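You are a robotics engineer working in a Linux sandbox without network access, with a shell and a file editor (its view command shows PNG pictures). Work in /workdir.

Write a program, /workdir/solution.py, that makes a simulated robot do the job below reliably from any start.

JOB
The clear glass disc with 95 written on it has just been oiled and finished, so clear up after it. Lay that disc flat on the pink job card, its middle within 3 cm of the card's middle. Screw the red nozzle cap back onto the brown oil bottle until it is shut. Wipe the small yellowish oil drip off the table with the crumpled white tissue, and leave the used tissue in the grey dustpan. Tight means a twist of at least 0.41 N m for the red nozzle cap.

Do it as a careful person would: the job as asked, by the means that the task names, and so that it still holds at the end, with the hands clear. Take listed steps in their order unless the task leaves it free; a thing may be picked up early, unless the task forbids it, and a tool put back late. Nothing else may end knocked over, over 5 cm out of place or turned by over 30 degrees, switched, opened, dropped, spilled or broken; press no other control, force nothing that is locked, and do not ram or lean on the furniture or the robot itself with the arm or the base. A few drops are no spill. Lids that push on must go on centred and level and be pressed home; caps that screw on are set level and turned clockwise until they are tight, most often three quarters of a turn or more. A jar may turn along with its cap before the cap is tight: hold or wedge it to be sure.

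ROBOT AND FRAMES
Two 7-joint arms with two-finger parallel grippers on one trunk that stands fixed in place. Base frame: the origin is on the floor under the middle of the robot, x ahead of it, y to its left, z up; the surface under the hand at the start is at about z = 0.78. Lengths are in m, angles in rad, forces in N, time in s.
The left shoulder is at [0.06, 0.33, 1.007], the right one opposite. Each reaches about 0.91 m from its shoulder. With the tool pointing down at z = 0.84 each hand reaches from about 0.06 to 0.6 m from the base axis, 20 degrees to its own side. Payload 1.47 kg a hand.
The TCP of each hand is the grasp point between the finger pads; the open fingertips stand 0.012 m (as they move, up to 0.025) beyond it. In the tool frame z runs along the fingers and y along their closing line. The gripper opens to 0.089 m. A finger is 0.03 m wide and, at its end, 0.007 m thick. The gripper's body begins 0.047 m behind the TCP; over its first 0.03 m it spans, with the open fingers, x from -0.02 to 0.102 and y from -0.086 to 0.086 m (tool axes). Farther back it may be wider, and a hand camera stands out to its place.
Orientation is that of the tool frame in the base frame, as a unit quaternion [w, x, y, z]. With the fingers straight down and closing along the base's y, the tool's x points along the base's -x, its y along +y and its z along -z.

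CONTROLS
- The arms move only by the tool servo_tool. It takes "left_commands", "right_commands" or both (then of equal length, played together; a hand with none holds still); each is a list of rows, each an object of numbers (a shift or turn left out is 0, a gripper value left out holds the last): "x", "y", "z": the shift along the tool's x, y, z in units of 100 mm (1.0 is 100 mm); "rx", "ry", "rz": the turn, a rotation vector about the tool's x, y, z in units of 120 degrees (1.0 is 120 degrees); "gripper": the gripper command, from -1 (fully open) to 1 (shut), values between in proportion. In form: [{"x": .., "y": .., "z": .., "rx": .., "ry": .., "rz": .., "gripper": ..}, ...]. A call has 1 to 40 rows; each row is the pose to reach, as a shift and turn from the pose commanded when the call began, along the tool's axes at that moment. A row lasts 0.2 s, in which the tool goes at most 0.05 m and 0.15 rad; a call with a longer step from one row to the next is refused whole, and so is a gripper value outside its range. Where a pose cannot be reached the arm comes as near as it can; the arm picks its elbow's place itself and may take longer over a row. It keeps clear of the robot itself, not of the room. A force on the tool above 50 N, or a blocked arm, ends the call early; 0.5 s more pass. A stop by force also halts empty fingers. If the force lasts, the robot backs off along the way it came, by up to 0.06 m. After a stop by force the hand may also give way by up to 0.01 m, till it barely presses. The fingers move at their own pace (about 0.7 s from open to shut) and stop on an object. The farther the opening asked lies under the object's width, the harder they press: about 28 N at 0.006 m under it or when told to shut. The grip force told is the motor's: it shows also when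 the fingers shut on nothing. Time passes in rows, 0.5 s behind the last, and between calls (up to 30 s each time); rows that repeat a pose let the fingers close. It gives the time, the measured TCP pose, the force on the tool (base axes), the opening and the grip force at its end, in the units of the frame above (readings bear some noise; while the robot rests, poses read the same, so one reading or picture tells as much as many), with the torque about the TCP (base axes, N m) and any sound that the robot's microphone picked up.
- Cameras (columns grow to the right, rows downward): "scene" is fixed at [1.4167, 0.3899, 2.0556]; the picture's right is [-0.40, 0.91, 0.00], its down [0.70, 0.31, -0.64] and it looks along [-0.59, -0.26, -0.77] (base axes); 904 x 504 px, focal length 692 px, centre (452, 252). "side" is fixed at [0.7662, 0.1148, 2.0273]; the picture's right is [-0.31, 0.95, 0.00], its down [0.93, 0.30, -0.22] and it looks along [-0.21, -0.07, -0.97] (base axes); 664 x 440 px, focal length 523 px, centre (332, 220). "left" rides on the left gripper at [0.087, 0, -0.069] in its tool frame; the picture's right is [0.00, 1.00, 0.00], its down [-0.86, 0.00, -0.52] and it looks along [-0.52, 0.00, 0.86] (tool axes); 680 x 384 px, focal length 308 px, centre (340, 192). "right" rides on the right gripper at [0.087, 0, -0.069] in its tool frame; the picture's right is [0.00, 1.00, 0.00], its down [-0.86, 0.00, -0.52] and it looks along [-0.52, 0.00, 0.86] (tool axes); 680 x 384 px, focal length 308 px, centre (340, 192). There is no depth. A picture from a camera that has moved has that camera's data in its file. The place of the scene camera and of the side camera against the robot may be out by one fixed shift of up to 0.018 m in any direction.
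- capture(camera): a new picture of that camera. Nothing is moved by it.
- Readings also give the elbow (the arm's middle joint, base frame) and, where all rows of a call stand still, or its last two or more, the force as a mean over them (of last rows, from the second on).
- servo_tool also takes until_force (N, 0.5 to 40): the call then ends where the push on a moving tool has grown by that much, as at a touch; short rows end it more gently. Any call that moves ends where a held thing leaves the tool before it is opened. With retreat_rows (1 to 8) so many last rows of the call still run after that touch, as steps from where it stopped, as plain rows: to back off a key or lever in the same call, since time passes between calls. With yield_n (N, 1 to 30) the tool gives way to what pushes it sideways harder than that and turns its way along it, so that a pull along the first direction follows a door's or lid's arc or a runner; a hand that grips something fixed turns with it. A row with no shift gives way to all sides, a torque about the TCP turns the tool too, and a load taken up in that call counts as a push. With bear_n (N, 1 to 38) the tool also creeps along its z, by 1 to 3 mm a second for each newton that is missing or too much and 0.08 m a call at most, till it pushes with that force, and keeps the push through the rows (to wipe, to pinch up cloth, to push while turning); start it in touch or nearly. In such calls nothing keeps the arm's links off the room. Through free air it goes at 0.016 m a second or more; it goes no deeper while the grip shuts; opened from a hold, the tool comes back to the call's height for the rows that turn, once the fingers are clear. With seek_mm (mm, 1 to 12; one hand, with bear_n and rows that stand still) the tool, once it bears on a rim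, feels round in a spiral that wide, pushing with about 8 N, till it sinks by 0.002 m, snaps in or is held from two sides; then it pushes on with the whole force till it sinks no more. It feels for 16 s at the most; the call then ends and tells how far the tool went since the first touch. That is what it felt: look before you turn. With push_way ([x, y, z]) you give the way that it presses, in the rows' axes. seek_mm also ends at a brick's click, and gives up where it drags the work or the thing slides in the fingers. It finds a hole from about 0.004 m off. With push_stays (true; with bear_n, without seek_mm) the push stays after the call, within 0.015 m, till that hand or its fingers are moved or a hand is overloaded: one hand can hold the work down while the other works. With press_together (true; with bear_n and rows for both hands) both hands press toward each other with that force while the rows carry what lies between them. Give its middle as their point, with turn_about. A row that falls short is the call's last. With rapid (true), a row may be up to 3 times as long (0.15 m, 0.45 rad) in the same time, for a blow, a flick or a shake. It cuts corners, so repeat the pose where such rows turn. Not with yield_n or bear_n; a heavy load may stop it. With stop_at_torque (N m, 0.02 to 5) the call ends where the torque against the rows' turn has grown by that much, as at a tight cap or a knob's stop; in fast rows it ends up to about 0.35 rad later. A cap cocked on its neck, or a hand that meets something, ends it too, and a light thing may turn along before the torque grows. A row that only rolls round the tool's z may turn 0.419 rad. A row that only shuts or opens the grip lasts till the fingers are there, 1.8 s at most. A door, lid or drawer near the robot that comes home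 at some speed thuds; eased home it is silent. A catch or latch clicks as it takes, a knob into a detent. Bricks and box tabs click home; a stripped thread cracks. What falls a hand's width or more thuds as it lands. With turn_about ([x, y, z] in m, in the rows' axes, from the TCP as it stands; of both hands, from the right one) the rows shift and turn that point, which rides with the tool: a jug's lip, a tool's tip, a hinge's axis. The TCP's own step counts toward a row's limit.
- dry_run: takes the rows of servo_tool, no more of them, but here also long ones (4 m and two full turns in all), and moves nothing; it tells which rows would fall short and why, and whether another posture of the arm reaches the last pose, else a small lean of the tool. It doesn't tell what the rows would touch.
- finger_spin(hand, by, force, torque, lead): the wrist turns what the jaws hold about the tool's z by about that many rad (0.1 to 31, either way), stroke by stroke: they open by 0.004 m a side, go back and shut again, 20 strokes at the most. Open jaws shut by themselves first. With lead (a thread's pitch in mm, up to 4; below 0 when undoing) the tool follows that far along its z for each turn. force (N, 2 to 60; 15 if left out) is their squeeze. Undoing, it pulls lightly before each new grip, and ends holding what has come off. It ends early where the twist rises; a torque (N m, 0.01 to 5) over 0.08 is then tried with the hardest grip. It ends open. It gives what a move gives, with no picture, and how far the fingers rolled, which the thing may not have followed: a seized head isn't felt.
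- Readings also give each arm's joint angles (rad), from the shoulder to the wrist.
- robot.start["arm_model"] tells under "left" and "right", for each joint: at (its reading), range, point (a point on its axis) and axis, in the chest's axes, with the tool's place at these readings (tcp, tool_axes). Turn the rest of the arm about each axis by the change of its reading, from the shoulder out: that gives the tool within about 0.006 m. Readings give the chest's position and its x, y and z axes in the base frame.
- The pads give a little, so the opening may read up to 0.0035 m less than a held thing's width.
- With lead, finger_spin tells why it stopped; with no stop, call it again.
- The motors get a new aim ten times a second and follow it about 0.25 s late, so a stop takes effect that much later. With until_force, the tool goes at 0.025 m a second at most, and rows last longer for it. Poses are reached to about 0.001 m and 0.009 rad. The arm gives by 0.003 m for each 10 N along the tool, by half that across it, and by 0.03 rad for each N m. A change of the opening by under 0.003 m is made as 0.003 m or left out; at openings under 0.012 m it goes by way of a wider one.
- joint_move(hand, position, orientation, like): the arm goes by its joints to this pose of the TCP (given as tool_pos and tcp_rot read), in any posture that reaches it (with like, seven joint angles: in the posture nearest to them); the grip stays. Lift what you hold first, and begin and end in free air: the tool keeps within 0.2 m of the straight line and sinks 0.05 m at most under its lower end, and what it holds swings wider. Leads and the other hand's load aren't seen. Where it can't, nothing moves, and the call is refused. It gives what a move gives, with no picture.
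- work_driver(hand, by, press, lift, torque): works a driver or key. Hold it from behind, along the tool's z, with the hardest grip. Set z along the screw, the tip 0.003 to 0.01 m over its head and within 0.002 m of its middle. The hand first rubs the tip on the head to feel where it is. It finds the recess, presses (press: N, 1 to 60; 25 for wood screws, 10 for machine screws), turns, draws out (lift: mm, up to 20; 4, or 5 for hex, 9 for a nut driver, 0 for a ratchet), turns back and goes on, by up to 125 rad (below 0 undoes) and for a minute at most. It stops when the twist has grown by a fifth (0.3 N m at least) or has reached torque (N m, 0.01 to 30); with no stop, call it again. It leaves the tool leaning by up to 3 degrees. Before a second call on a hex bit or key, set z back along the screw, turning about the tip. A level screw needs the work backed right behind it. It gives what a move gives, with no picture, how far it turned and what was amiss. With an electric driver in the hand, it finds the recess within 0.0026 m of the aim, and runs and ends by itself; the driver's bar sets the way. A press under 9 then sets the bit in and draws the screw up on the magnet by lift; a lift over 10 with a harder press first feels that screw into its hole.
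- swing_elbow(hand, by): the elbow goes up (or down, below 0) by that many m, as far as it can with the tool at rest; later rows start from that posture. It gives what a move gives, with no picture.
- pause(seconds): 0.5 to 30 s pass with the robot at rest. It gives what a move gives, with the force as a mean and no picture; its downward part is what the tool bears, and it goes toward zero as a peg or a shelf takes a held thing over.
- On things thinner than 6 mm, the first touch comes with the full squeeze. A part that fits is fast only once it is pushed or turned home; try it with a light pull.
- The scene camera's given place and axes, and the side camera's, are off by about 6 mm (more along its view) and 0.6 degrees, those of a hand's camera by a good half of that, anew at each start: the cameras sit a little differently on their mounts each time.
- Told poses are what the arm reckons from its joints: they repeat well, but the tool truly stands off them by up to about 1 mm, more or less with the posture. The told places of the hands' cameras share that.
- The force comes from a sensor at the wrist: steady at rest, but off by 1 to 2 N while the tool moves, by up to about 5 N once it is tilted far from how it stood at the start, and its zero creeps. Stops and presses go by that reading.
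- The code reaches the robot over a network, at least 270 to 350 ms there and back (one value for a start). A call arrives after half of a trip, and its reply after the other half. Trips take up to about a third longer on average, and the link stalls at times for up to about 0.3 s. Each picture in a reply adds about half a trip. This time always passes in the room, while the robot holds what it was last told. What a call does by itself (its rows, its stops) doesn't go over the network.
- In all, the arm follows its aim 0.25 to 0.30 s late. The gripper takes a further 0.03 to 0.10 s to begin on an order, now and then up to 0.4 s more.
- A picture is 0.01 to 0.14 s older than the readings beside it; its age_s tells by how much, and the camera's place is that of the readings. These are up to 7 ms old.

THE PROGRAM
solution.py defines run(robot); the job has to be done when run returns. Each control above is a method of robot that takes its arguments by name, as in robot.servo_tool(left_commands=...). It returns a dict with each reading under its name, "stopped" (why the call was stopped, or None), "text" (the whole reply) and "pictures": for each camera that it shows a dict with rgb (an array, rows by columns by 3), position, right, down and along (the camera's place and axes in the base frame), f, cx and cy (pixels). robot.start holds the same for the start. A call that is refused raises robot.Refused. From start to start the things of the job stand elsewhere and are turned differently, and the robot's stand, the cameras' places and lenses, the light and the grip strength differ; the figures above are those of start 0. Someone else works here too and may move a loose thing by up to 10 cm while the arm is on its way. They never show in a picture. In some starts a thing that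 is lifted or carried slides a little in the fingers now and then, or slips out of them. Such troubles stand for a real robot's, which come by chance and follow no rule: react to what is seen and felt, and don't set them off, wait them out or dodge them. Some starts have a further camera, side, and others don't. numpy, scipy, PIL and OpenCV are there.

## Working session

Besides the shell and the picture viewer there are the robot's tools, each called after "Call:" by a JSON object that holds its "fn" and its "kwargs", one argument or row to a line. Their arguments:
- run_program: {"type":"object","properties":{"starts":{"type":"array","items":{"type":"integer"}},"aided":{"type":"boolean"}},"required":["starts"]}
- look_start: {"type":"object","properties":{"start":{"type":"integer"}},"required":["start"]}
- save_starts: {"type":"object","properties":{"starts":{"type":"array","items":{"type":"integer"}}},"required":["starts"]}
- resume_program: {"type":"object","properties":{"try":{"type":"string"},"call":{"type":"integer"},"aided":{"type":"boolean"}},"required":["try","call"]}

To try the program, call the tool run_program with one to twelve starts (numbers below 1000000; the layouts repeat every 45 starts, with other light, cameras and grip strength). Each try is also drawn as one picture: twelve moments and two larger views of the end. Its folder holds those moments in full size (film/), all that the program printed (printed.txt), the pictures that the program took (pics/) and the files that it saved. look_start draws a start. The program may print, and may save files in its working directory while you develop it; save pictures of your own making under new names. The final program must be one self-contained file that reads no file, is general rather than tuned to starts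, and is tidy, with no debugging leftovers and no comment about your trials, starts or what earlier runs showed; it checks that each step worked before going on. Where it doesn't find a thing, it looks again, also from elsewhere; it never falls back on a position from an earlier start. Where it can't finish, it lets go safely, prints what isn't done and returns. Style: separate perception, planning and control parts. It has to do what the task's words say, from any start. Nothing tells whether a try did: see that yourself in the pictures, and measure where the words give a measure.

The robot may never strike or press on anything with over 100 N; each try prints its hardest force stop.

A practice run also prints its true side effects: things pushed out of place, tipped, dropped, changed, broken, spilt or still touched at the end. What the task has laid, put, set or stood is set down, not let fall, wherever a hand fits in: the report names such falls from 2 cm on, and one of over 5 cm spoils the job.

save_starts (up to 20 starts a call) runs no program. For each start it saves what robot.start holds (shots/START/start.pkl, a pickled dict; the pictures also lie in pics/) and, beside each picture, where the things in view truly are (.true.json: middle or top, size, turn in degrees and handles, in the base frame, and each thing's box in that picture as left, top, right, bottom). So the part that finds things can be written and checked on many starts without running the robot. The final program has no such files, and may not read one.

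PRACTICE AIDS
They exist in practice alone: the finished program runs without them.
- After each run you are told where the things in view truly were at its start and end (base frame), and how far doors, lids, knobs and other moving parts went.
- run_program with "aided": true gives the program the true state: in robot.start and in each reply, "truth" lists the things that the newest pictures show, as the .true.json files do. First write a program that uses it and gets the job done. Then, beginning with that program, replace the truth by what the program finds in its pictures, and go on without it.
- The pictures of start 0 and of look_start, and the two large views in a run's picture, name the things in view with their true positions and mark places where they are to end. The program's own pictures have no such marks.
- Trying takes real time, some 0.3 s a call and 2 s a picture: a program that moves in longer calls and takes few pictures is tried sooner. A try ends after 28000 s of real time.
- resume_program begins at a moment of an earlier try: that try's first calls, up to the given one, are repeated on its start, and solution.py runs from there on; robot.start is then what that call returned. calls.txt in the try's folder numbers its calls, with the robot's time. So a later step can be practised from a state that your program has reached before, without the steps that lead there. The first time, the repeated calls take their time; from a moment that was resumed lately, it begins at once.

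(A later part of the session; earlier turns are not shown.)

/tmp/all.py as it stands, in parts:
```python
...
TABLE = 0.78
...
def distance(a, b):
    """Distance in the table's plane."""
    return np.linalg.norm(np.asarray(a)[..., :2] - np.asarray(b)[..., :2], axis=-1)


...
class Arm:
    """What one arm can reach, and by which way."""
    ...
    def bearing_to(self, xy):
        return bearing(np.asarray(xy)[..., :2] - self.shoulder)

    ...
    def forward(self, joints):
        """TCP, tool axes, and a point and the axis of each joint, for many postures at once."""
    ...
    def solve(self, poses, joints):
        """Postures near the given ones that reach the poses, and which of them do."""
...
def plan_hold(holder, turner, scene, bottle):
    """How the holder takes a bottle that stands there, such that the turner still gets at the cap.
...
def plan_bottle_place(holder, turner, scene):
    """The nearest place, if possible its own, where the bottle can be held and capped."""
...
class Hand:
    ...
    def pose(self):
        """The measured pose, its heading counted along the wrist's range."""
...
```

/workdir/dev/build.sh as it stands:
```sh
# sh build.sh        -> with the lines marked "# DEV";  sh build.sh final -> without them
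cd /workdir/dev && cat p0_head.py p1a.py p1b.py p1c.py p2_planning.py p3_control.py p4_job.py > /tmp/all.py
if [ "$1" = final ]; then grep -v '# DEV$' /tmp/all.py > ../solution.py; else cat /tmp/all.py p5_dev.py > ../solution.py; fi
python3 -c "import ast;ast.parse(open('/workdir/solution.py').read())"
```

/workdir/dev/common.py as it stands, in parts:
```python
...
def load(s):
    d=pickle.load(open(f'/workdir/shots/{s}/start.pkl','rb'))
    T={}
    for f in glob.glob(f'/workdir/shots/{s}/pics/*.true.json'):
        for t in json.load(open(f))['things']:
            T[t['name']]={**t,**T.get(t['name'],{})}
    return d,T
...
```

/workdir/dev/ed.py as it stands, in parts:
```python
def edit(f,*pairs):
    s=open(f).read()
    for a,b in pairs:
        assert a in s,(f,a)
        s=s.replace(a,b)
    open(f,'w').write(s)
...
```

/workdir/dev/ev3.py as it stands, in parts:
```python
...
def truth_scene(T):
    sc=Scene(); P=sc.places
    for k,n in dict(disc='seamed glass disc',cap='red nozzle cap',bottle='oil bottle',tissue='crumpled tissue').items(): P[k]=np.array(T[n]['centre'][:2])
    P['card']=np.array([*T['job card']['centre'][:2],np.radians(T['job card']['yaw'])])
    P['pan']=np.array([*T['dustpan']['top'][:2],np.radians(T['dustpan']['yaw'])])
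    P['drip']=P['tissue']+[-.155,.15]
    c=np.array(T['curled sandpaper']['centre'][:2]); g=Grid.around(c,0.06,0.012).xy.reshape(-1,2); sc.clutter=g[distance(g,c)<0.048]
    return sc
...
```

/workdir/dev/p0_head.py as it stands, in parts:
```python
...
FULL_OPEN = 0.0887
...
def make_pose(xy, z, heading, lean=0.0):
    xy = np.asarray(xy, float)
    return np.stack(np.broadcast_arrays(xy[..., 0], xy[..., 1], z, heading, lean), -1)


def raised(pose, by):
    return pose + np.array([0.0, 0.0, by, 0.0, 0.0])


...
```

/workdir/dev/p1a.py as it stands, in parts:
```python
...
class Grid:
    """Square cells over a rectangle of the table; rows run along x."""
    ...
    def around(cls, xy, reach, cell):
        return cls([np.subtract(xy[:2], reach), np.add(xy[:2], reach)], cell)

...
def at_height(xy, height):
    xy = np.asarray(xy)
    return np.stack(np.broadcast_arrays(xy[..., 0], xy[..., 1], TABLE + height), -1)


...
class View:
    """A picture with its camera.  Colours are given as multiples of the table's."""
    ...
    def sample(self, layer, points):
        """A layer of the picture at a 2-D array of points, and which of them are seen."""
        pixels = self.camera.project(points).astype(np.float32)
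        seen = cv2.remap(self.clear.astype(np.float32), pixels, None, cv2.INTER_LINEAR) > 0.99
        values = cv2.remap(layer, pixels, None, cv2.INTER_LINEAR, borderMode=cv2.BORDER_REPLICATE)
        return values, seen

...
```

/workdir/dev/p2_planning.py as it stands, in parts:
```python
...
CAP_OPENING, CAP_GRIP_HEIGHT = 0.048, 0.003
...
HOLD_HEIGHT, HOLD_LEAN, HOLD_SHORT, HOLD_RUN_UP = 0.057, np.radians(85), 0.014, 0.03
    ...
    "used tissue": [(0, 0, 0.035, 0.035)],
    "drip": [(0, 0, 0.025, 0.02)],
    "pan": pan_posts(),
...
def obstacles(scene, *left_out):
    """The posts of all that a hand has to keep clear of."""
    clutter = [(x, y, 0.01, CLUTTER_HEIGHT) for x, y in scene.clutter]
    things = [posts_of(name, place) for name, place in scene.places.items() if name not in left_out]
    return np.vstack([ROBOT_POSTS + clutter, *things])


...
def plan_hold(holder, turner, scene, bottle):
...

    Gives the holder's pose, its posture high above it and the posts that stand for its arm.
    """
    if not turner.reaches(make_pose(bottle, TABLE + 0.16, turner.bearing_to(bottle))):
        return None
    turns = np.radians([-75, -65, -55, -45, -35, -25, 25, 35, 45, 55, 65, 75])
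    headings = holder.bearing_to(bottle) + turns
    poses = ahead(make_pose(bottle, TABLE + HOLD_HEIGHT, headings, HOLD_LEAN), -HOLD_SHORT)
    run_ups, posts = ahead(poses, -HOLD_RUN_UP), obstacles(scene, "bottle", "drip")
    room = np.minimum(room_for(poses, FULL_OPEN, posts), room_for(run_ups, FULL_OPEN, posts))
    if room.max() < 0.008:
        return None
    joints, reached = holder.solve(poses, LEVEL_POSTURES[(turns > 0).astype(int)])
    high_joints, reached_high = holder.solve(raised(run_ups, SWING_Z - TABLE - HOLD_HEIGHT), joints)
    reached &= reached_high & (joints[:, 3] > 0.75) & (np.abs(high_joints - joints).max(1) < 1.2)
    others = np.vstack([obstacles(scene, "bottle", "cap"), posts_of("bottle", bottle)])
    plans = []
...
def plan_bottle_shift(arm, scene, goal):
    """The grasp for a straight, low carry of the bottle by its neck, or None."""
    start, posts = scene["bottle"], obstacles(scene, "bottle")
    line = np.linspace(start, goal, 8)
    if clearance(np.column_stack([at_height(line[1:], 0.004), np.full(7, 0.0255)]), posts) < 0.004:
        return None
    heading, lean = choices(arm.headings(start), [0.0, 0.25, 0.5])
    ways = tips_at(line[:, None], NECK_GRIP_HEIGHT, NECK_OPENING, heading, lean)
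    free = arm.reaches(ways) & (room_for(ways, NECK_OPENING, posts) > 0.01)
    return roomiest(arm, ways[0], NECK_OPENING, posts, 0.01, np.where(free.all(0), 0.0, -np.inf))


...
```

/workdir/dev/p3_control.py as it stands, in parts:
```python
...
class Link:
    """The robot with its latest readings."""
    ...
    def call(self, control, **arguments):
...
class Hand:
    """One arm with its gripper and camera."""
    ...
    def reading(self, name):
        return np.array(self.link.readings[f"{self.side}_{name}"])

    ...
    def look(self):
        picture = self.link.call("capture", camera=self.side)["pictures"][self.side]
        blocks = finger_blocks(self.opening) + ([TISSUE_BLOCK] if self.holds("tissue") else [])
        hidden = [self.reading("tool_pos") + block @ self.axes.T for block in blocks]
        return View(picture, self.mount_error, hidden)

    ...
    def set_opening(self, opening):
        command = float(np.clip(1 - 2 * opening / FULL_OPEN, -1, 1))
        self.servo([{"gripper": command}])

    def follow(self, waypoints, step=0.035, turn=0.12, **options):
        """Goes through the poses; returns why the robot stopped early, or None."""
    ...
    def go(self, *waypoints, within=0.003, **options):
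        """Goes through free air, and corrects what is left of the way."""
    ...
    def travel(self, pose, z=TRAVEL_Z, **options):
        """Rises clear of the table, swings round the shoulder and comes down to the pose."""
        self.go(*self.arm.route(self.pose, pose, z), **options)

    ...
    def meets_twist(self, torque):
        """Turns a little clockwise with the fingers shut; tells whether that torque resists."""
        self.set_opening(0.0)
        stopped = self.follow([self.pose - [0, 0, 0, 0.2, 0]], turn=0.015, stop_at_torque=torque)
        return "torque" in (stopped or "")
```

View /workdir/dev/m.png

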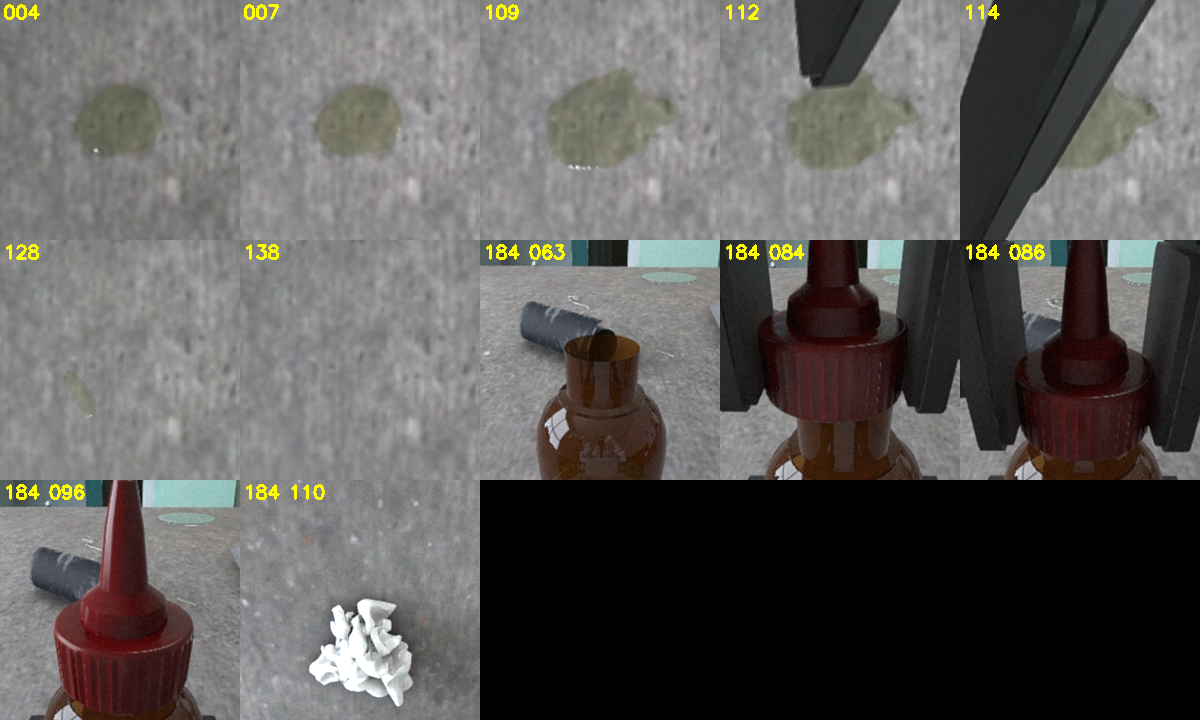

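View /workdir/runs/033_start181/film.png

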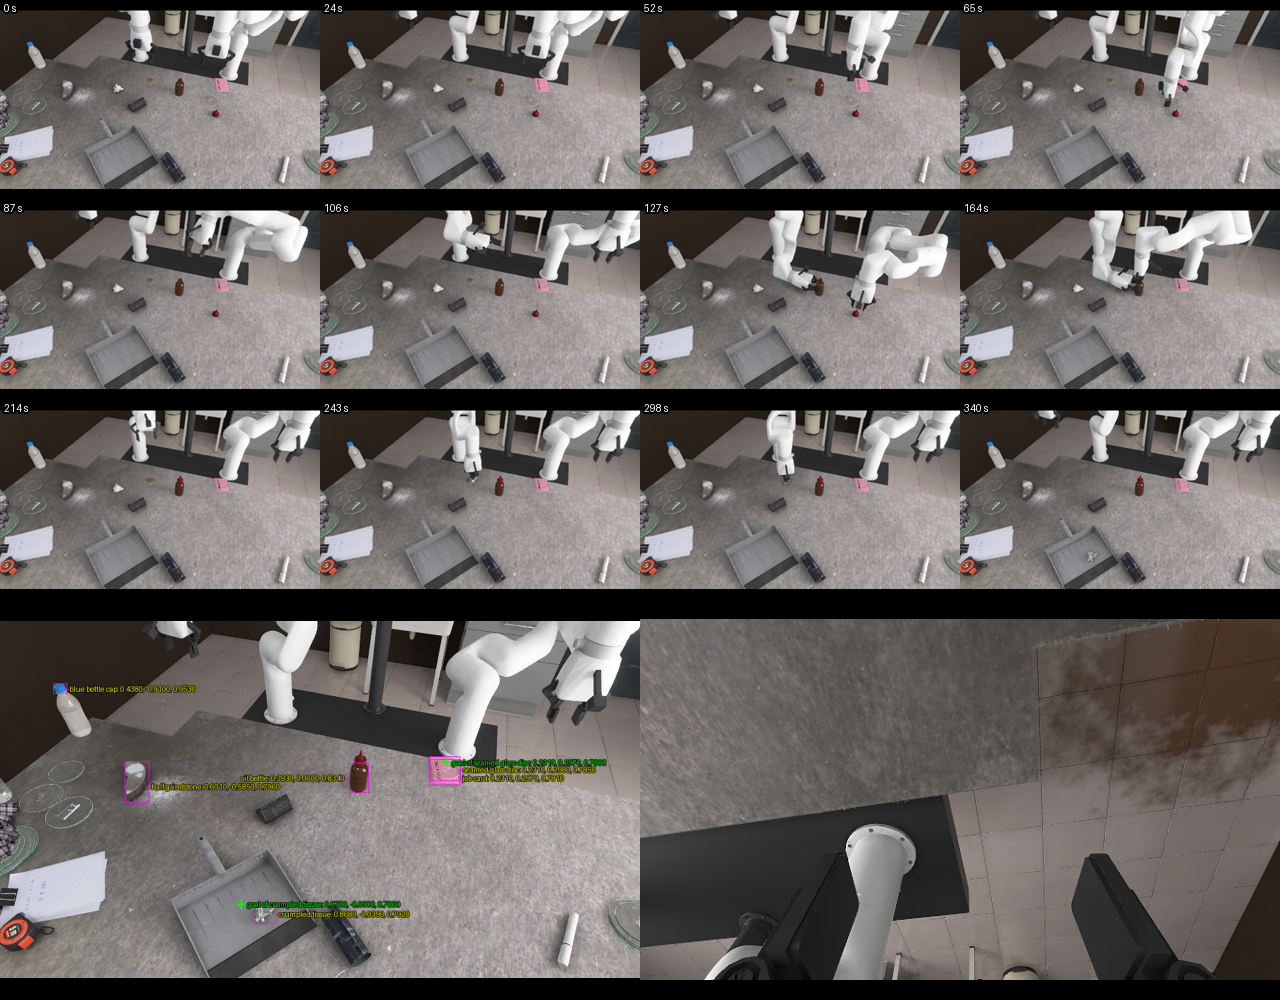

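```bash
cd /workdir/dev; cat > ev25.py <<'EOF'
from ev3 import *
np.set_printoptions(precision=3,suppress=True,linewidth=200)
for s in range(45):
    d,T=load(s); sc=truth_scene(T); L,R=Arm(d,'left'),Arm(d,'right')
    sc.places['disc']=sc['card'][:2]
    b=plan_bottle_place(R,L,sc); pose,q,own=plan_hold(R,L,sc,b)
    j,ok=R.solve(pose[None],q[None]); tcp,tool,P,A=R.forward(j)
    print(s,'turn %3.0f'%np.degrees(pose[3]-R.bearing_to(b)),j[0],'p5',P[0,5]-[0,0,TABLE],'ax5',A[0,5],'p6',P[0,6]-[0,0,TABLE],'drip d %.3f %.3f'%(distance(P[0,5],sc['drip']),distance(P[0,6],sc['drip'])))
print(R.points,R.axes,R.tcp,R.tool,R.hand_length,R.wrist_offset)
EOF
python3 ev25.py; sed -n 40,100p ../runs/033_start181/calls.txt | tr '\n' ';'
```

```text
0 turn -25 [ 1.039  0.908 -0.334  1.606 -2.292  0.829  2.866] p5 [0.433 0.047 0.151] ax5 [ 0.155 -0.95  -0.271] p6 [0.518 0.084 0.07 ] drip d 0.252 0.316
1 turn  35 [ 1.341  0.66  -0.854  2.521  2.326  1.748 -2.714] p5 [ 0.337 -0.19   0.147] ax5 [ 0.909 -0.049  0.413] p6 [ 0.377 -0.103  0.07 ] drip d 0.040 0.067
2 turn  25 [ 1.003  1.249 -0.543  1.102  2.611  0.946 -2.287] p5 [0.511 0.067 0.128] ax5 [ 0.644 -0.144  0.751] p6 [0.595 0.137 0.07 ] drip d 0.213 0.321
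3 turn -45 [ 1.371  0.666 -0.176  2.05  -1.856  1.236  2.761] p5 [0.212 0.078 0.149] ax5 [ 0.016 -0.929 -0.37 ] p6 [0.301 0.11  0.07 ] drip d 0.256 0.262
4 turn -35 [ 1.192  0.715 -0.318  1.981 -2.07   1.057  2.845] p5 [0.336 0.027 0.151] ax5 [-0.009 -0.957 -0.291] p6 [0.426 0.051 0.07 ] drip d 0.228 0.269
5 turn -35 [ 1.186  0.732 -0.313  1.948 -2.069  1.047  2.833] p5 [0.34  0.034 0.151] ax5 [-0.003 -0.953 -0.303] p6 [0.43  0.059 0.07 ] drip d 0.234 0.278
6 turn -45 [ 1.338  0.627 -0.212  2.133 -1.838  1.244  2.8  ] p5 [0.233 0.047 0.15 ] ax5 [-0.069 -0.94  -0.334] p6 [0.324 0.069 0.07 ] drip d 0.265 0.269
7 turn -45 [ 1.309  0.664 -0.217  2.061 -1.842  1.219  2.771] p5 [0.251 0.058 0.149] ax5 [-0.08  -0.929 -0.36 ] p6 [0.343 0.08  0.07 ] drip d 0.222 0.231
8 turn -25 [ 0.99   1.054 -0.287  1.313 -2.232  0.739  2.735] p5 [0.458 0.088 0.148] ax5 [ 0.18  -0.901 -0.394] p6 [0.539 0.139 0.07 ] drip d 0.251 0.330
9 turn  25 [ 1.243  0.771 -0.603  2.077  2.616  1.347 -2.596] p5 [ 0.387 -0.055  0.143] ax5 [ 0.836 -0.182  0.517] p6 [0.449 0.023 0.07 ] drip d 0.111 0.210
10 turn -45 [ 1.229  0.617 -0.294  2.171 -1.809  1.215  2.825] p5 [0.294 0.001 0.151] ax5 [-0.255 -0.916 -0.311] p6 [0.388 0.002 0.07 ] drip d 0.204 0.211
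11 turn -35 [ 1.233  0.691 -0.303  2.024 -2.076  1.081  2.855] p5 [0.312 0.033 0.151] ax5 [ 0.032 -0.959 -0.282] p6 [0.401 0.059 0.07 ] drip d 0.233 0.269
12 turn -25 [ 0.955  1.08  -0.292  1.267 -2.214  0.721  2.718] p5 [0.476 0.08  0.147] ax5 [ 0.151 -0.9   -0.41 ] p6 [0.558 0.129 0.07 ] drip d 0.273 0.361
13 turn  25 [ 1.009  1.076 -0.568  1.467  2.64   1.098 -2.392] p5 [ 0.508 -0.008  0.134] ax5 [ 0.697 -0.23   0.679] p6 [0.591 0.056 0.07 ] drip d 0.262 0.367
14 turn -25 [ 1.261  0.642 -0.178  2.081 -2.385  1.092  2.934] p5 [0.255 0.051 0.153] ax5 [ 0.404 -0.892 -0.205] p6 [0.33  0.104 0.07 ] drip d 0.280 0.308
15 turn -45 [ 1.148  0.758 -0.281  1.9   -1.819  1.138  2.715] p5 [0.348 0.04  0.147] ax5 [-0.232 -0.881 -0.413] p6 [0.444 0.051 0.07 ] drip d 0.191 0.232
16 turn  25 [ 1.154  0.939 -0.552  1.719  2.626  1.192 -2.488] p5 [0.439 0.005 0.139] ax5 [ 0.777 -0.169  0.606] p6 [0.509 0.08  0.07 ] drip d 0.152 0.255
17 turn -35 [ 1.194  1.269 -0.092  0.918 -1.957  0.851  2.333] p5 [0.311 0.236 0.131] ax5 [ 0.196 -0.665 -0.721] p6 [0.377 0.322 0.07 ] drip d 0.442 0.522
18 turn -35 [ 1.183  0.896 -0.236  1.615 -2.053  0.968  2.686] p5 [0.342 0.115 0.147] ax5 [ 0.113 -0.892 -0.438] p6 [0.426 0.164 0.07 ] drip d 0.216 0.281
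19 turn -35 [ 1.007  1.11  -0.232  1.218 -1.955  0.857  2.51 ] p5 [0.439 0.121 0.14 ] ax5 [ 0.008 -0.809 -0.588] p6 [0.527 0.172 0.07 ] drip d 0.247 0.337
20 turn -35 [ 1.099  0.738 -0.367  1.957 -2.053  1.023  2.85 ] p5 [ 0.385 -0.009  0.151] ax5 [-0.133 -0.949 -0.286] p6 [0.477 0.003 0.07 ] drip d 0.248 0.293
21 turn -45 [ 1.354  0.549 -0.227  2.286 -1.808  1.284  2.863] p5 [0.219 0.011 0.151] ax5 [-0.122 -0.954 -0.274] p6 [0.311 0.023 0.07 ] drip d 0.238 0.223
22 turn -45 [ 1.314  0.551 -0.259  2.289 -1.8    1.271  2.867] p5 [ 0.242 -0.002  0.151] ax5 [-0.191 -0.944 -0.27 ] p6 [0.334 0.003 0.07 ] drip d 0.172 0.153
23 turn -45 [ 1.405  0.642 -0.161  2.093 -1.858  1.256  2.777] p5 [0.191 0.074 0.149] ax5 [ 0.049 -0.933 -0.356] p6 [0.278 0.109 0.07 ] drip d 0.307 0.313
24 turn -25 [ 1.054  0.995 -0.281  1.424 -2.267  0.782  2.778] p5 [0.424 0.097 0.149] ax5 [ 0.229 -0.907 -0.354] p6 [0.503 0.148 0.07 ] drip d 0.264 0.345
25 turn -25 [ 1.075  0.96  -0.287  1.491 -2.282  0.804  2.805] p5 [0.413 0.092 0.15 ] ax5 [ 0.237 -0.914 -0.329] p6 [0.492 0.141 0.07 ] drip d 0.256 0.334
26 turn  45 [ 1.253  0.699 -0.904  2.504  2.058  1.9   -2.775] p5 [ 0.358 -0.226  0.149] ax5 [0.928 0.108 0.357] p6 [ 0.377 -0.134  0.07 ] drip d 0.081 0.051
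27 turn -35 [ 1.281  0.65  -0.29   2.1   -2.081  1.117  2.877] p5 [0.283 0.03  0.152] ax5 [ 0.07  -0.963 -0.26 ] p6 [0.371 0.058 0.07 ] drip d 0.235 0.262
28 turn -45 [ 1.138  0.803 -0.265  1.809 -1.82   1.121  2.674] p5 [0.356 0.059 0.146] ax5 [-0.206 -0.87  -0.449] p6 [0.452 0.076 0.07 ] drip d 0.211 0.257
29 turn -65 [ 1.376  0.538 -0.127  2.297 -1.326  1.491  2.823] p5 [0.176 0.024 0.15 ] ax5 [-0.488 -0.815 -0.312] p6 [0.267 0.001 0.07 ] drip d 0.232 0.163
30 turn -45 [ 1.146  0.822 -0.252  1.77  -1.822  1.117  2.656] p5 [0.353 0.072 0.145] ax5 [-0.182 -0.867 -0.465] p6 [0.448 0.092 0.07 ] drip d 0.223 0.270
31 turn -25 [ 1.013  0.781 -0.326  1.849 -2.336  0.935  2.934] p5 [ 0.415 -0.005  0.153] ax5 [ 0.091 -0.974 -0.205] p6 [0.503 0.021 0.07 ] drip d 0.260 0.322
32 turn  25 [ 1.067  1.064 -0.548  1.474  2.63   1.094 -2.405] p5 [0.484 0.022 0.135] ax5 [ 0.72  -0.184  0.669] p6 [0.562 0.092 0.07 ] drip d 0.231 0.336
33 turn  45 [ 0.905  1.313 -0.577  1.013  2.319  1.319 -2.153] p5 [0.552 0.03  0.12 ] ax5 [0.543 0.112 0.832] p6 [0.609 0.127 0.07 ] drip d 0.287 0.394
34 turn  25 [ 0.97   1.341 -0.55   0.918  2.597  0.875 -2.225] p5 [0.52  0.084 0.125] ax5 [ 0.6   -0.123  0.79 ] p6 [0.606 0.153 0.07 ] drip d 0.232 0.340
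35 turn  25 [ 1.392  0.745 -0.527  2.062  2.586  1.315 -2.632] p5 [0.322 0.013 0.145] ax5 [0.874 0.004 0.486] p6 [0.363 0.102 0.07 ] drip d 0.163 0.254
36 turn -25 [ 1.379  0.919 -0.143  1.542 -2.344  0.882  2.76 ] p5 [0.218 0.188 0.149] ax5 [ 0.564 -0.738 -0.371] p6 [0.27  0.267 0.07 ] drip d 0.308 0.372
37 turn  45 [ 0.702  1.362 -0.638  0.949  2.371  1.318 -2.112] p5 [ 0.621 -0.079  0.117] ax5 [0.52  0.001 0.854] p6 [0.699 0.004 0.07 ] drip d 0.316 0.423
38 turn  25 [ 0.939  1.195 -0.573  1.231  2.637  1.005 -2.313] p5 [0.54  0.006 0.13 ] ax5 [ 0.642 -0.221  0.734] p6 [0.629 0.066 0.07 ] drip d 0.261 0.366
39 turn -25 [ 0.979  1.178 -0.237  1.072 -2.171  0.68   2.605] p5 [0.458 0.129 0.143] ax5 [ 0.212 -0.834 -0.509] p6 [0.533 0.193 0.07 ] drip d 0.262 0.357
40 turn -25 [ 1.156  0.665 -0.207  2.04  -2.378  1.063  2.934] p5 [0.307 0.032 0.153] ax5 [ 0.291 -0.934 -0.205] p6 [0.388 0.075 0.07 ] drip d 0.183 0.232
41 turn -35 [ 1.4    0.862 -0.142  1.664 -2.1    1.029  2.679] p5 [0.204 0.168 0.146] ax5 [ 0.354 -0.823 -0.444] p6 [0.271 0.238 0.07 ] drip d 0.389 0.442
42 turn  25 [ 1.13   0.879 -0.594  1.867  2.636  1.263 -2.518] p5 [ 0.442 -0.048  0.14 ] ax5 [ 0.778 -0.236  0.582] p6 [0.516 0.022 0.07 ] drip d 0.153 0.254
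43 turn  25 [ 1.046  1.081 -0.552  1.445  2.632  1.084 -2.393] p5 [0.493 0.017 0.134] ax5 [ 0.709 -0.195  0.678] p6 [0.573 0.086 0.07 ] drip d 0.202 0.305
44 turn -45 [ 1.223  0.805 -0.216  1.794 -1.839  1.143  2.661] p5 [0.306 0.096 0.146] ax5 [-0.093 -0.883 -0.46 ] p6 [0.399 0.126 0.07 ] drip d 0.247 0.284
[[ 0.06  -0.33   1.007]
 [ 0.06  -0.33   1.007]
 [ 0.011 -0.375  1.292]
 [ 0.051 -0.344  1.304]
 [ 0.324 -0.129  1.361]
 [ 0.324 -0.129  1.361]
 [ 0.383 -0.082  1.264]] [[ 0.     0.     1.   ]
 [-0.682  0.732  0.   ]
 [-0.167 -0.155  0.974]
 [-0.621  0.783  0.019]
 [ 0.781  0.621 -0.06 ]
 [-0.622  0.783 -0.   ]
 [-0.001 -0.001 -1.   ]] [ 0.383 -0.082  1.114] [[-1.    -0.001 -0.001]
 [-0.001  1.    -0.001]
 [ 0.001 -0.001 -1.   ]] 0.2467619399944777 0.07603961947488135
40 87.7 s capture;41 90.6 s servo_tool;42 95.5 s servo_tool;43 95.8 s capture;44 101.0 s servo_tool;45 103.1 s servo_tool;46 106.4 s joint_move;47 108.8 s servo_tool;48 109.2 s capture;49 114.0 s servo_tool;50 114.4 s capture;51 116.2 s servo_tool;52 117.3 s servo_tool;53 119.3 s servo_tool;54 120.4 s servo_tool;55 123.5 s servo_tool;56 124.0 s capture;57 127.0 s servo_tool;58 127.4 s capture;59 129.6 s servo_tool;60 131.6 s servo_tool;61 132.7 s servo_tool;62 134.5 s servo_tool;63 134.9 s capture;64 140.3 s servo_tool;65 141.4 s servo_tool;66 142.5 s servo_tool;67 144.8 s servo_tool;68 145.2 s capture;69 163.5 s servo_tool;70 163.8 s capture;71 166.3 s servo_tool;72 167.4 s servo_tool;73 168.6 s servo_tool;74 169.6 s servo_tool;75 187.1 s finger_spin;76 189.2 s servo_tool;77 190.9 s servo_tool;78 192.2 s servo_tool;79 193.4 s servo_tool;80 193.9 s capture;81 200.5 s servo_tool;82 202.0 s servo_tool;83 206.1 s servo_tool;84 210.3 s joint_move;85 214.2 s servo_tool;86 214.6 s capture;87 216.9 s servo_tool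;88 219.6 s servo_tool;89 219.9 s capture;90 222.1 s servo_tool;91 222.5 s capture;92 226.7 s servo_tool;93 228.3 s servo_tool;94 229.6 s servo_tool;95 232.5 s servo_tool;96 234.0 s servo_tool;97 242.9 s servo_tool;98 251.7 s servo_tool;99 260.6 s servo_tool;100 262.3 s servo_tool;
```

```bash
cd /workdir/dev; cat p0_head.py p1a.py p1b.py p1c.py p2_planning.py p3_control.py | grep -v '# DEV$' > ../solution.py; cat >> ../solution.py <<'EOF'


def run(robot):
    import pickle
    np.set_printoptions(precision=4, suppress=True, linewidth=200)
    link = Link(robot)
    if "arm_model" not in link.readings:
        link.readings["arm_model"] = pickle.load(open("/workdir/shots/1/start.pkl", "rb"))["arm_model"]
    left, right = Hand(link, "left"), Hand(link, "right")
    q = right.reading("joint angles")
    print(q, right.pose, right.reading("wrist_force"), right.reading("torque"))
    print(right.arm.forward(q[None])[2][0] - [0, 0, TABLE])
    left.set_opening(FULL_OPEN)
    pose = make_pose((0.53, -0.01), TABLE + 0.105, np.radians(32), np.radians(-50))
    left.travel(raised(pose, 0.12), z=TABLE + 0.27, within=0.01)
    left.go(pose, step=0.015, until_force=5.0, within=0.01)
    left.look()
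    robot.capture(camera="scene")
EOF
```

```text
(no output)
```

Call:
{"fn": "resume_program", "kwargs": {
  "try": "033_start181",
  "call": 53
}}

```text
start 181: the program ran to its end; ended at 133 s after 5 calls; force stops 0; side effects: oil bottle is still touched; picture: runs/034_start181/film.png
truly, at the start (base frame, m): seamed glass disc middle [0.392, 0.244, 0.782], turned -19.0 degrees; job card middle [0.231, 0.297, 0.781], turned -166.0 degrees; oil bottle middle [0.392, 0.06, 0.834], turned 134.0 degrees; crumpled tissue middle [0.484, -0.3, 0.796], its own corners [[0.455, -0.275, 0.78], [0.461, -0.329, 0.792], [0.506, -0.32, 0.78], [0.51, -0.29, 0.79]], 26% lying open; dustpan top [0.87, -0.09, 0.786], turned 53.0 degrees; curled sandpaper middle [0.571, -0.132, 0.801], its own corners [[0.608, -0.157, 0.83], [0.533, -0.11, 0.83], [0.542, -0.094, 0.81], [0.618, -0.14, 0.809]], 36% lying open; red nozzle cap middle [0.49, 0.29, 0.802], turned -90.0 degrees
truly, at the end (base frame, m): seamed glass disc middle [0.231, 0.298, 0.785], turned -19.0 degrees; job card middle [0.231, 0.297, 0.781], turned -166.0 degrees; oil bottle middle [0.392, 0.06, 0.834], turned 134.0 degrees; crumpled tissue middle [0.484, -0.3, 0.796], its own corners [[0.455, -0.275, 0.78], [0.461, -0.329, 0.792], [0.506, -0.32, 0.78], [0.51, -0.29, 0.79]], 26% lying open; dustpan top [0.87, -0.09, 0.786], turned 53.0 degrees; curled sandpaper middle [0.571, -0.132, 0.801], its own corners [[0.608, -0.157, 0.83], [0.533, -0.11, 0.83], [0.542, -0.094, 0.81], [0.618, -0.14, 0.809]], 36% lying open; red nozzle cap middle [0.49, 0.29, 0.802], turned -90.0 degrees; dustpan middle [0.847, -0.121, 0.812], turned 53.0 degrees; curled sandpaper middle [0.859, 0.156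, 0.804], its own corners [[0.901, 0.202, 0.83], [0.819, 0.107, 0.83], [0.806, 0.119, 0.809], [0.888, 0.213, 0.809]], 32% lying open
[ 1.19   0.578 -0.717  2.501  2.251  1.662 -2.777] [0.3904 0.0485 0.8371 1.4858 1.4818] [ 1.  -0.9 -3.7] [ 0.55 -0.02  0.14]
[[ 0.0599 -0.3299  0.2269]
 [ 0.0599 -0.3299  0.2269]
 [ 0.1194 -0.1813  0.4723]
 [ 0.1638 -0.1633  0.4506]
 [ 0.3428 -0.1879  0.1496]
 [ 0.3428 -0.1879  0.1496]
 [ 0.3778 -0.1001  0.0704]]
```

```bash
cd /workdir/dev; sh build.sh final; ls ../runs/034_start181/pics | tail -8; python3 - <<'EOF'
import cv2,glob
f=sorted(glob.glob('/workdir/runs/034_start181/pics/*_left.png'))[-1]
g=sorted(glob.glob('/workdir/runs/034_start181/pics/*_scene.png'))[-1]
a=cv2.resize(cv2.imread(f),None,fx=1.8,fy=1.8,interpolation=cv2.INTER_CUBIC)
b=cv2.resize(cv2.imread(g)[100:280,300:640],(a.shape[1],648),interpolation=cv2.INTER_CUBIC)
import numpy as np
cv2.imwrite('m.png',np.vstack([a,b]))
EOF
```

```text
075_left.json
075_left.png
076_scene.json
076_scene.png
```

View /workdir/dev/m.png

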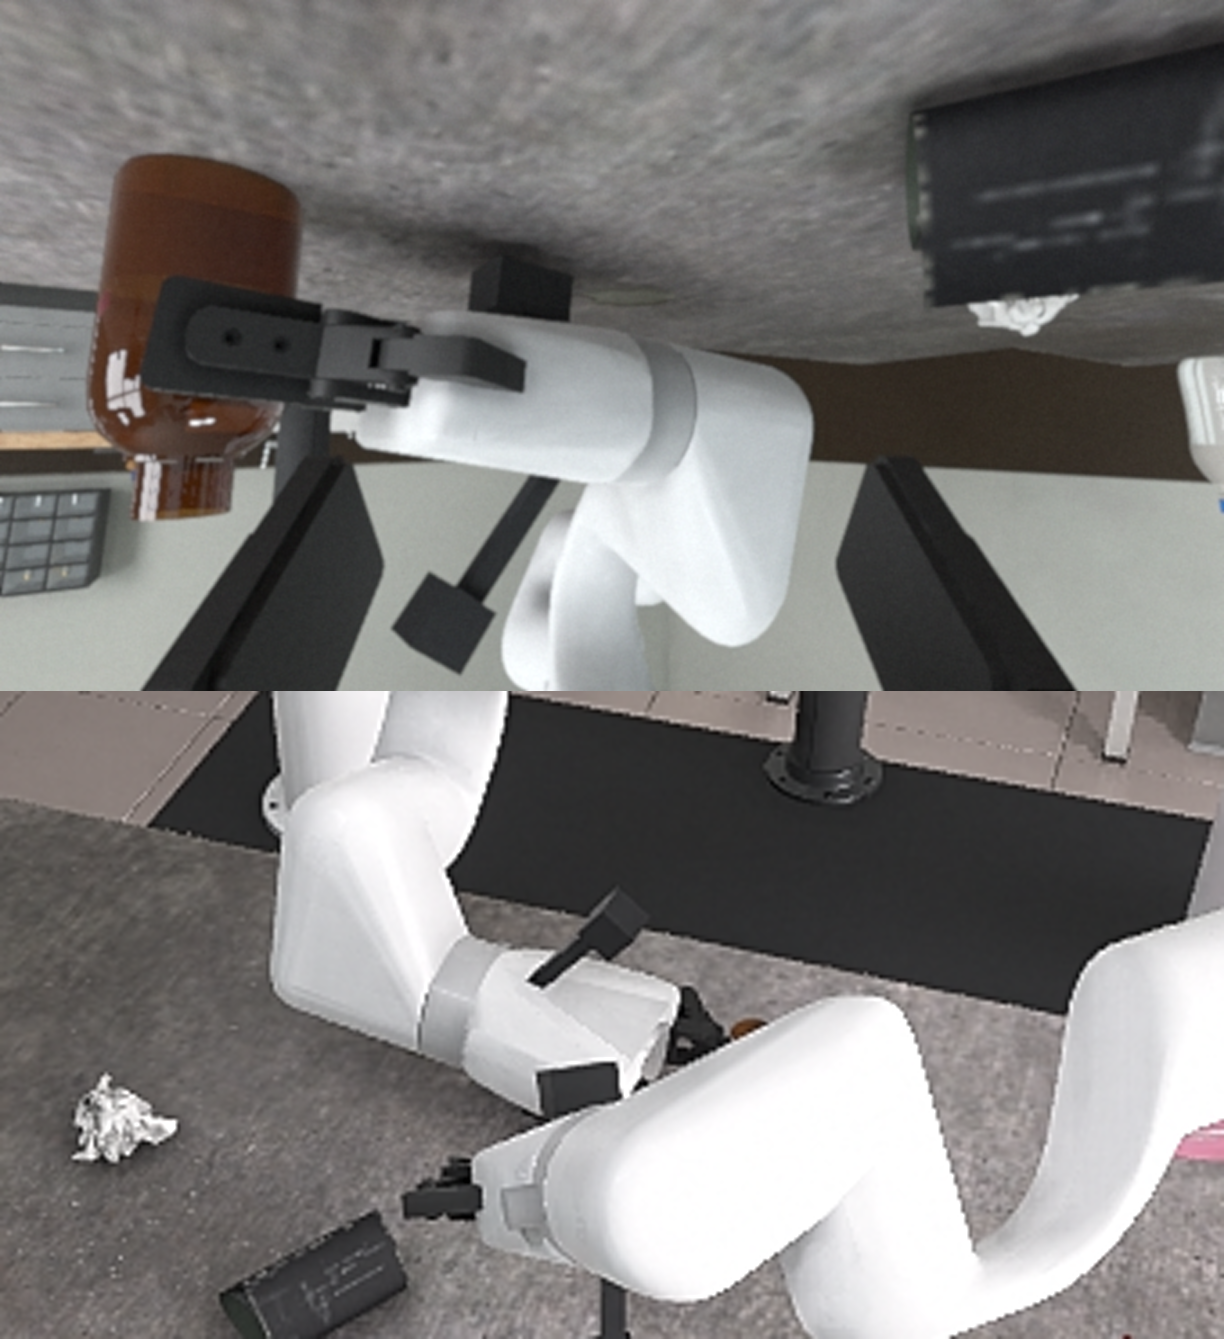

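```bash
cd /workdir/dev; cat p0_head.py p1a.py p1b.py p1c.py p2_planning.py p3_control.py | grep -v '# DEV$' > ../solution.py; cat >> ../solution.py <<'EOF'


def run(robot):
    link = Link(robot)
    left, right = Hand(link, "left"), Hand(link, "right")
    site = np.array([0.329, -0.15])
    start, joints = right.pose, right.reading("joint angles")

    def area(tag):
        view = View(robot.capture(camera="scene")["pictures"]["scene"])
        grid = Grid.around(site, 0.08, 0.0006)
        rgb, _ = view.sample(view.rgb, at_height(grid.xy, 0.0))
        cv2.imwrite(f"drip_{tag}.png", np.clip(rgb * 135, 0, 255).astype(np.uint8)[..., ::-1])

    area("0_before")
    for k, height in enumerate((0.09, 0.03, 0.012, 0.0)):
        right.go(make_pose(start[:2], TABLE + HOLD_HEIGHT + height, *start[3:]), step=0.025)
        right.go(start, step=0.025)
        area(f"{k + 1}_{height}")
EOF
```

```text
(no output)
```

Call:
{"fn": "resume_program", "kwargs": {
  "try": "033_start181",
  "call": 46
}}

```text
start 181: the program ran to its end; ended at 135 s after 13 calls; force stops 0; side effects: none; picture: runs/035_start181/film.png
truly, at the start (base frame, m): seamed glass disc middle [0.392, 0.244, 0.782], turned -19.0 degrees; job card middle [0.231, 0.297, 0.781], turned -166.0 degrees; oil bottle middle [0.392, 0.06, 0.834], turned 134.0 degrees; crumpled tissue middle [0.484, -0.3, 0.796], its own corners [[0.455, -0.275, 0.78], [0.461, -0.329, 0.792], [0.506, -0.32, 0.78], [0.51, -0.29, 0.79]], 26% lying open; dustpan top [0.87, -0.09, 0.786], turned 53.0 degrees; curled sandpaper middle [0.571, -0.132, 0.801], its own corners [[0.608, -0.157, 0.83], [0.533, -0.11, 0.83], [0.542, -0.094, 0.81], [0.618, -0.14, 0.809]], 36% lying open; red nozzle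 cap middle [0.49, 0.29, 0.802], turned -90.0 degrees
truly, at the end (base frame, m): seamed glass disc middle [0.231, 0.298, 0.785], turned -19.0 degrees; job card middle [0.231, 0.297, 0.781], turned -166.0 degrees; oil bottle middle [0.392, 0.06, 0.834], turned 134.0 degrees; crumpled tissue middle [0.484, -0.3, 0.796], its own corners [[0.455, -0.275, 0.78], [0.461, -0.329, 0.792], [0.506, -0.32, 0.78], [0.51, -0.29, 0.79]], 26% lying open; dustpan top [0.87, -0.09, 0.786], turned 53.0 degrees; curled sandpaper middle [0.571, -0.132, 0.801], its own corners [[0.608, -0.157, 0.83], [0.533, -0.11, 0.83], [0.542, -0.094, 0.81], [0.618, -0.14, 0.809]], 36% lying open; red nozzle cap middle [0.49, 0.29, 0.802], turned -90.0 degrees
```

```bash
cd /workdir/dev; sh build.sh final; python3 - <<'EOF'
import cv2,glob,numpy as np
fs=sorted(glob.glob('/workdir/runs/035_start181/drip_*.png')); print(fs)
cv2.imwrite('m.png',np.hstack([cv2.imread(f) for f in fs]))
EOF
```

```text
['/workdir/runs/035_start181/drip_0_before.png', '/workdir/runs/035_start181/drip_1_0.09.png', '/workdir/runs/035_start181/drip_2_0.03.png', '/workdir/runs/035_start181/drip_3_0.012.png', '/workdir/runs/035_start181/drip_4_0.0.png']
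```

View /workdir/dev/m.png

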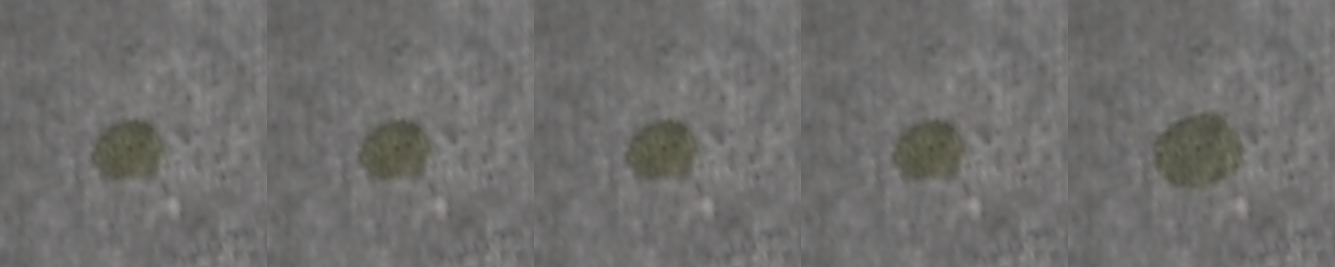

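```bash
cd /workdir/dev; cat p0_head.py p1a.py p1b.py p1c.py p2_planning.py p3_control.py | grep -v '# DEV$' > ../solution.py; cat >> ../solution.py <<'EOF'


def run(robot):
    np.set_printoptions(precision=4, suppress=True, linewidth=200)
    link = Link(robot)
    right = Hand(link, "right")
    start = right.pose
    low = make_pose(start[:2], TABLE + HOLD_HEIGHT + 0.012, *start[3:])
    right.go(low, step=0.025, within=0.001)
    for k in range(14):
        stopped = right.follow([raised(low, -0.002 * (k + 1))], step=0.001, until_force=3.0)
        f = right.reading("wrist_force")
        print(round(0.012 - 0.002 * (k + 1), 3), right.pose[2:] - [TABLE + HOLD_HEIGHT, 0, 0], f, right.reading("torque"), stopped)
        if stopped:
            break
    right.go(start, step=0.025)
EOF
python3 - <<'EOF'
from ed import edit
edit('p2_planning.py',('"drip": [(0, 0, 0.025, 0.02)]','"drip": [(0, 0, 0.025, 0.05)]'),
('obstacles(scene, "bottle", "drip")','obstacles(scene, "bottle")'))
EOF
python3 ev3.py | sed 's/ [0-9.]*s$//' > /tmp/plan_after.txt; diff /tmp/plan_before.txt /tmp/plan_after.txt
```

```text
2c2
<  1 disc side +1 h   92>  92 det -0.00 | shift 0.000 turn  35 | tissue h    4 l  0 gl  72 wipe h   34 l   0 | pan r 0.83 lean 45 off 0.035
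---
>  1 disc side +1 h   92>  92 det -0.00 | shift 0.000 turn  55 | tissue h    4 l  0 gl  72 wipe h   34 l   0 | pan r 0.83 lean 45 off 0.035
27c27
< 26 disc side -1 h -165>-135 det 0.00 | shift 0.000 turn  45 | tissue h    4 l  0 gl  -5 wipe h   34 l   0 | pan r 0.80 lean 33 off 0.028
---
> 26 disc side -1 h -165>-135 det 0.00 | shift 0.035 turn  55 | tissue h    4 l  0 gl  -5 wipe h   34 l   0 | pan r 0.80 lean 33 off 0.028
30c30
< 29 disc side +1 h  -97> -97 det 0.00 | shift 0.000 turn -65 | tissue h    4 l  0 gl  -5 wipe h  -18 l  17 | pan r 0.77 lean 20 off 0.028
---
> 29 disc side +1 h  -97> -97 det 0.00 | shift 0.000 turn -75 | tissue h    4 l  0 gl  -5 wipe h  -18 l  17 | pan r 0.77 lean 20 off 0.028
```

Call:
{"fn": "resume_program", "kwargs": {
  "try": "033_start181",
  "call": 46
}}

```text
start 181: the program ran to its end; ended at 133 s after 16 calls; force stops 0; side effects: none; picture: runs/036_start181/film.png
truly, at the start (base frame, m): seamed glass disc middle [0.392, 0.244, 0.782], turned -19.0 degrees; job card middle [0.231, 0.297, 0.781], turned -166.0 degrees; oil bottle middle [0.392, 0.06, 0.834], turned 134.0 degrees; crumpled tissue middle [0.484, -0.3, 0.796], its own corners [[0.455, -0.275, 0.78], [0.461, -0.329, 0.792], [0.506, -0.32, 0.78], [0.51, -0.29, 0.79]], 26% lying open; dustpan top [0.87, -0.09, 0.786], turned 53.0 degrees; curled sandpaper middle [0.571, -0.132, 0.801], its own corners [[0.608, -0.157, 0.83], [0.533, -0.11, 0.83], [0.542, -0.094, 0.81], [0.618, -0.14, 0.809]], 36% lying open; red nozzle cap middle [0.49, 0.29, 0.802], turned -90.0 degrees
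truly, at the end (base frame, m): seamed glass disc middle [0.231, 0.298, 0.785], turned -19.0 degrees; job card middle [0.231, 0.297, 0.781], turned -166.0 degrees; oil bottle middle [0.392, 0.06, 0.834], turned 134.0 degrees; crumpled tissue middle [0.484, -0.3, 0.796], its own corners [[0.455, -0.275, 0.78], [0.461, -0.329, 0.792], [0.506, -0.32, 0.78], [0.51, -0.29, 0.79]], 26% lying open; dustpan top [0.87, -0.09, 0.786], turned 53.0 degrees; curled sandpaper middle [0.571, -0.132, 0.801], its own corners [[0.608, -0.157, 0.83], [0.533, -0.11, 0.83], [0.542, -0.094, 0.81], [0.618, -0.14, 0.809]], 36% lying open; red nozzle cap middle [0.49, 0.29, 0.802], turned -90.0 degrees
0.01 [0.0096 1.4729 1.4849] [ 1.3 -1.3 -3.4] [ 0.51 -0.02  0.2 ] None
0.008 [0.0079 1.4817 1.4917] [ 1.  -1.2 -3.8] [ 0.57 -0.02  0.15] None
0.006 [0.006  1.4725 1.4805] [ 1.2 -0.9 -3.9] [ 0.58 -0.03  0.17] None
0.004 [0.004  1.4819 1.4839] [ 1.1 -1.2 -3.6] [ 0.55 -0.03  0.15] None
0.002 [0.002  1.4805 1.4805] [ 1.3 -0.7 -3.6] [ 0.54 -0.02  0.18] None
0.0 [-0.0001  1.4707  1.4907] [ 1.2 -0.9 -3.7] [ 0.56 -0.04  0.18] None
-0.002 [-0.0018  1.4809  1.4829] [ 1.1 -0.9 -3.7] [ 0.56 -0.03  0.16] None
-0.004 [-0.0042  1.4816  1.4796] [ 0.9 -1.  -3.5] [ 0.53 -0.03  0.13] None
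-0.006 [-0.0059  1.4807  1.4908] [ 1.2 -0.9 -3.8] [ 0.57 -0.03  0.17] None
-0.008 [-0.0083  1.4793  1.4873] [ 0.9 -1.5 -3.9] [ 0.59 -0.03  0.13] None
-0.01 [-0.0093  1.4799  1.482 ] [ 0.8 -1.  -3.8] [ 0.57 -0.03  0.11] None
-0.012 [-0.0096  1.4809  1.4809] [ 0.6 -1.5 -3.2] [ 0.52 -0.01  0.1 ] stopped in row 2 (right hand): the force on the tool changed by as much as was asked; the commanded pose now lies on the row's line, as far along as the tool got
```

```bash
cd /workdir/dev; grep -h -o "spin [^;]*;" ../runs/028_*/printed.txt ../runs/032_*/printed.txt | head -20; grep -n finger_spin ../runs/033_start174/calls.txt ../runs/033_start176/calls.txt; cat p0_head.py p1a.py p1b.py p1c.py p2_planning.py p3_control.py | grep -v '# DEV$' > /tmp/base.py; cat > spin_tail.py <<'EOF'


def run(robot):
    np.set_printoptions(precision=4, suppress=True, linewidth=200)
    link = Link(robot)
    left, right = Hand(link, "left"), Hand(link, "right")

    def yaw(tag):
        truth = robot.capture(camera="scene")["truth"]
        print(tag, [(t["name"][:10], t.get("yaw"), t["centre"][2]) for t in truth if "oil bottle" in t["name"] or "nozzle" in t["name"]],
              left.reading("torque"), right.reading("torque"), right.reading("gripper_force"))
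    yaw("before")
    reply = link.call("finger_spin", hand="left", by=12.0, force=20.0, torque=TORQUE, lead=3.0)
    print(reply["stopped"], reply["fingers rolled"])
    yaw("spun")
    h = left.pose[3]
    print(left.meets_twist(0.47), np.degrees(left.pose[3] - h))
    yaw("proved")
    left.set_opening(CAP_OPENING)
    yaw("open")
EOF
(cat /tmp/base.py spin_tail.py; echo "TORQUE = 0.55") > ../solution.py
```

```text
spin the twist at the wrist rose to 4.573;
spin the twist at the wrist rose to 4.555;
spin the twist at the wrist rose to 0.017;
spin None -0.524;
spin the twist at the wrist rose to 0.175;
spin None -0.681;
spin the twist at the wrist rose to 0.524;
spin None -1.03;
spin the twist at the wrist rose to 0.698;
spin None -1.204;
spin the twist at the wrist rose to 0.698;
spin None -1.204;
spin the twist at the wrist rose to 1.501;
spin None -2.007;
spin the twist at the wrist rose to 1.868;
spin None -2.374;
spin the twist at the wrist rose to 1.92;
spin None -2.426;
spin the twist at the wrist rose to 2.339;
spin None -2.845;
../runs/033_start174/calls.txt:88:88 196.2 s finger_spin
../runs/033_start176/calls.txt:85:85 191.2 s finger_spin
```

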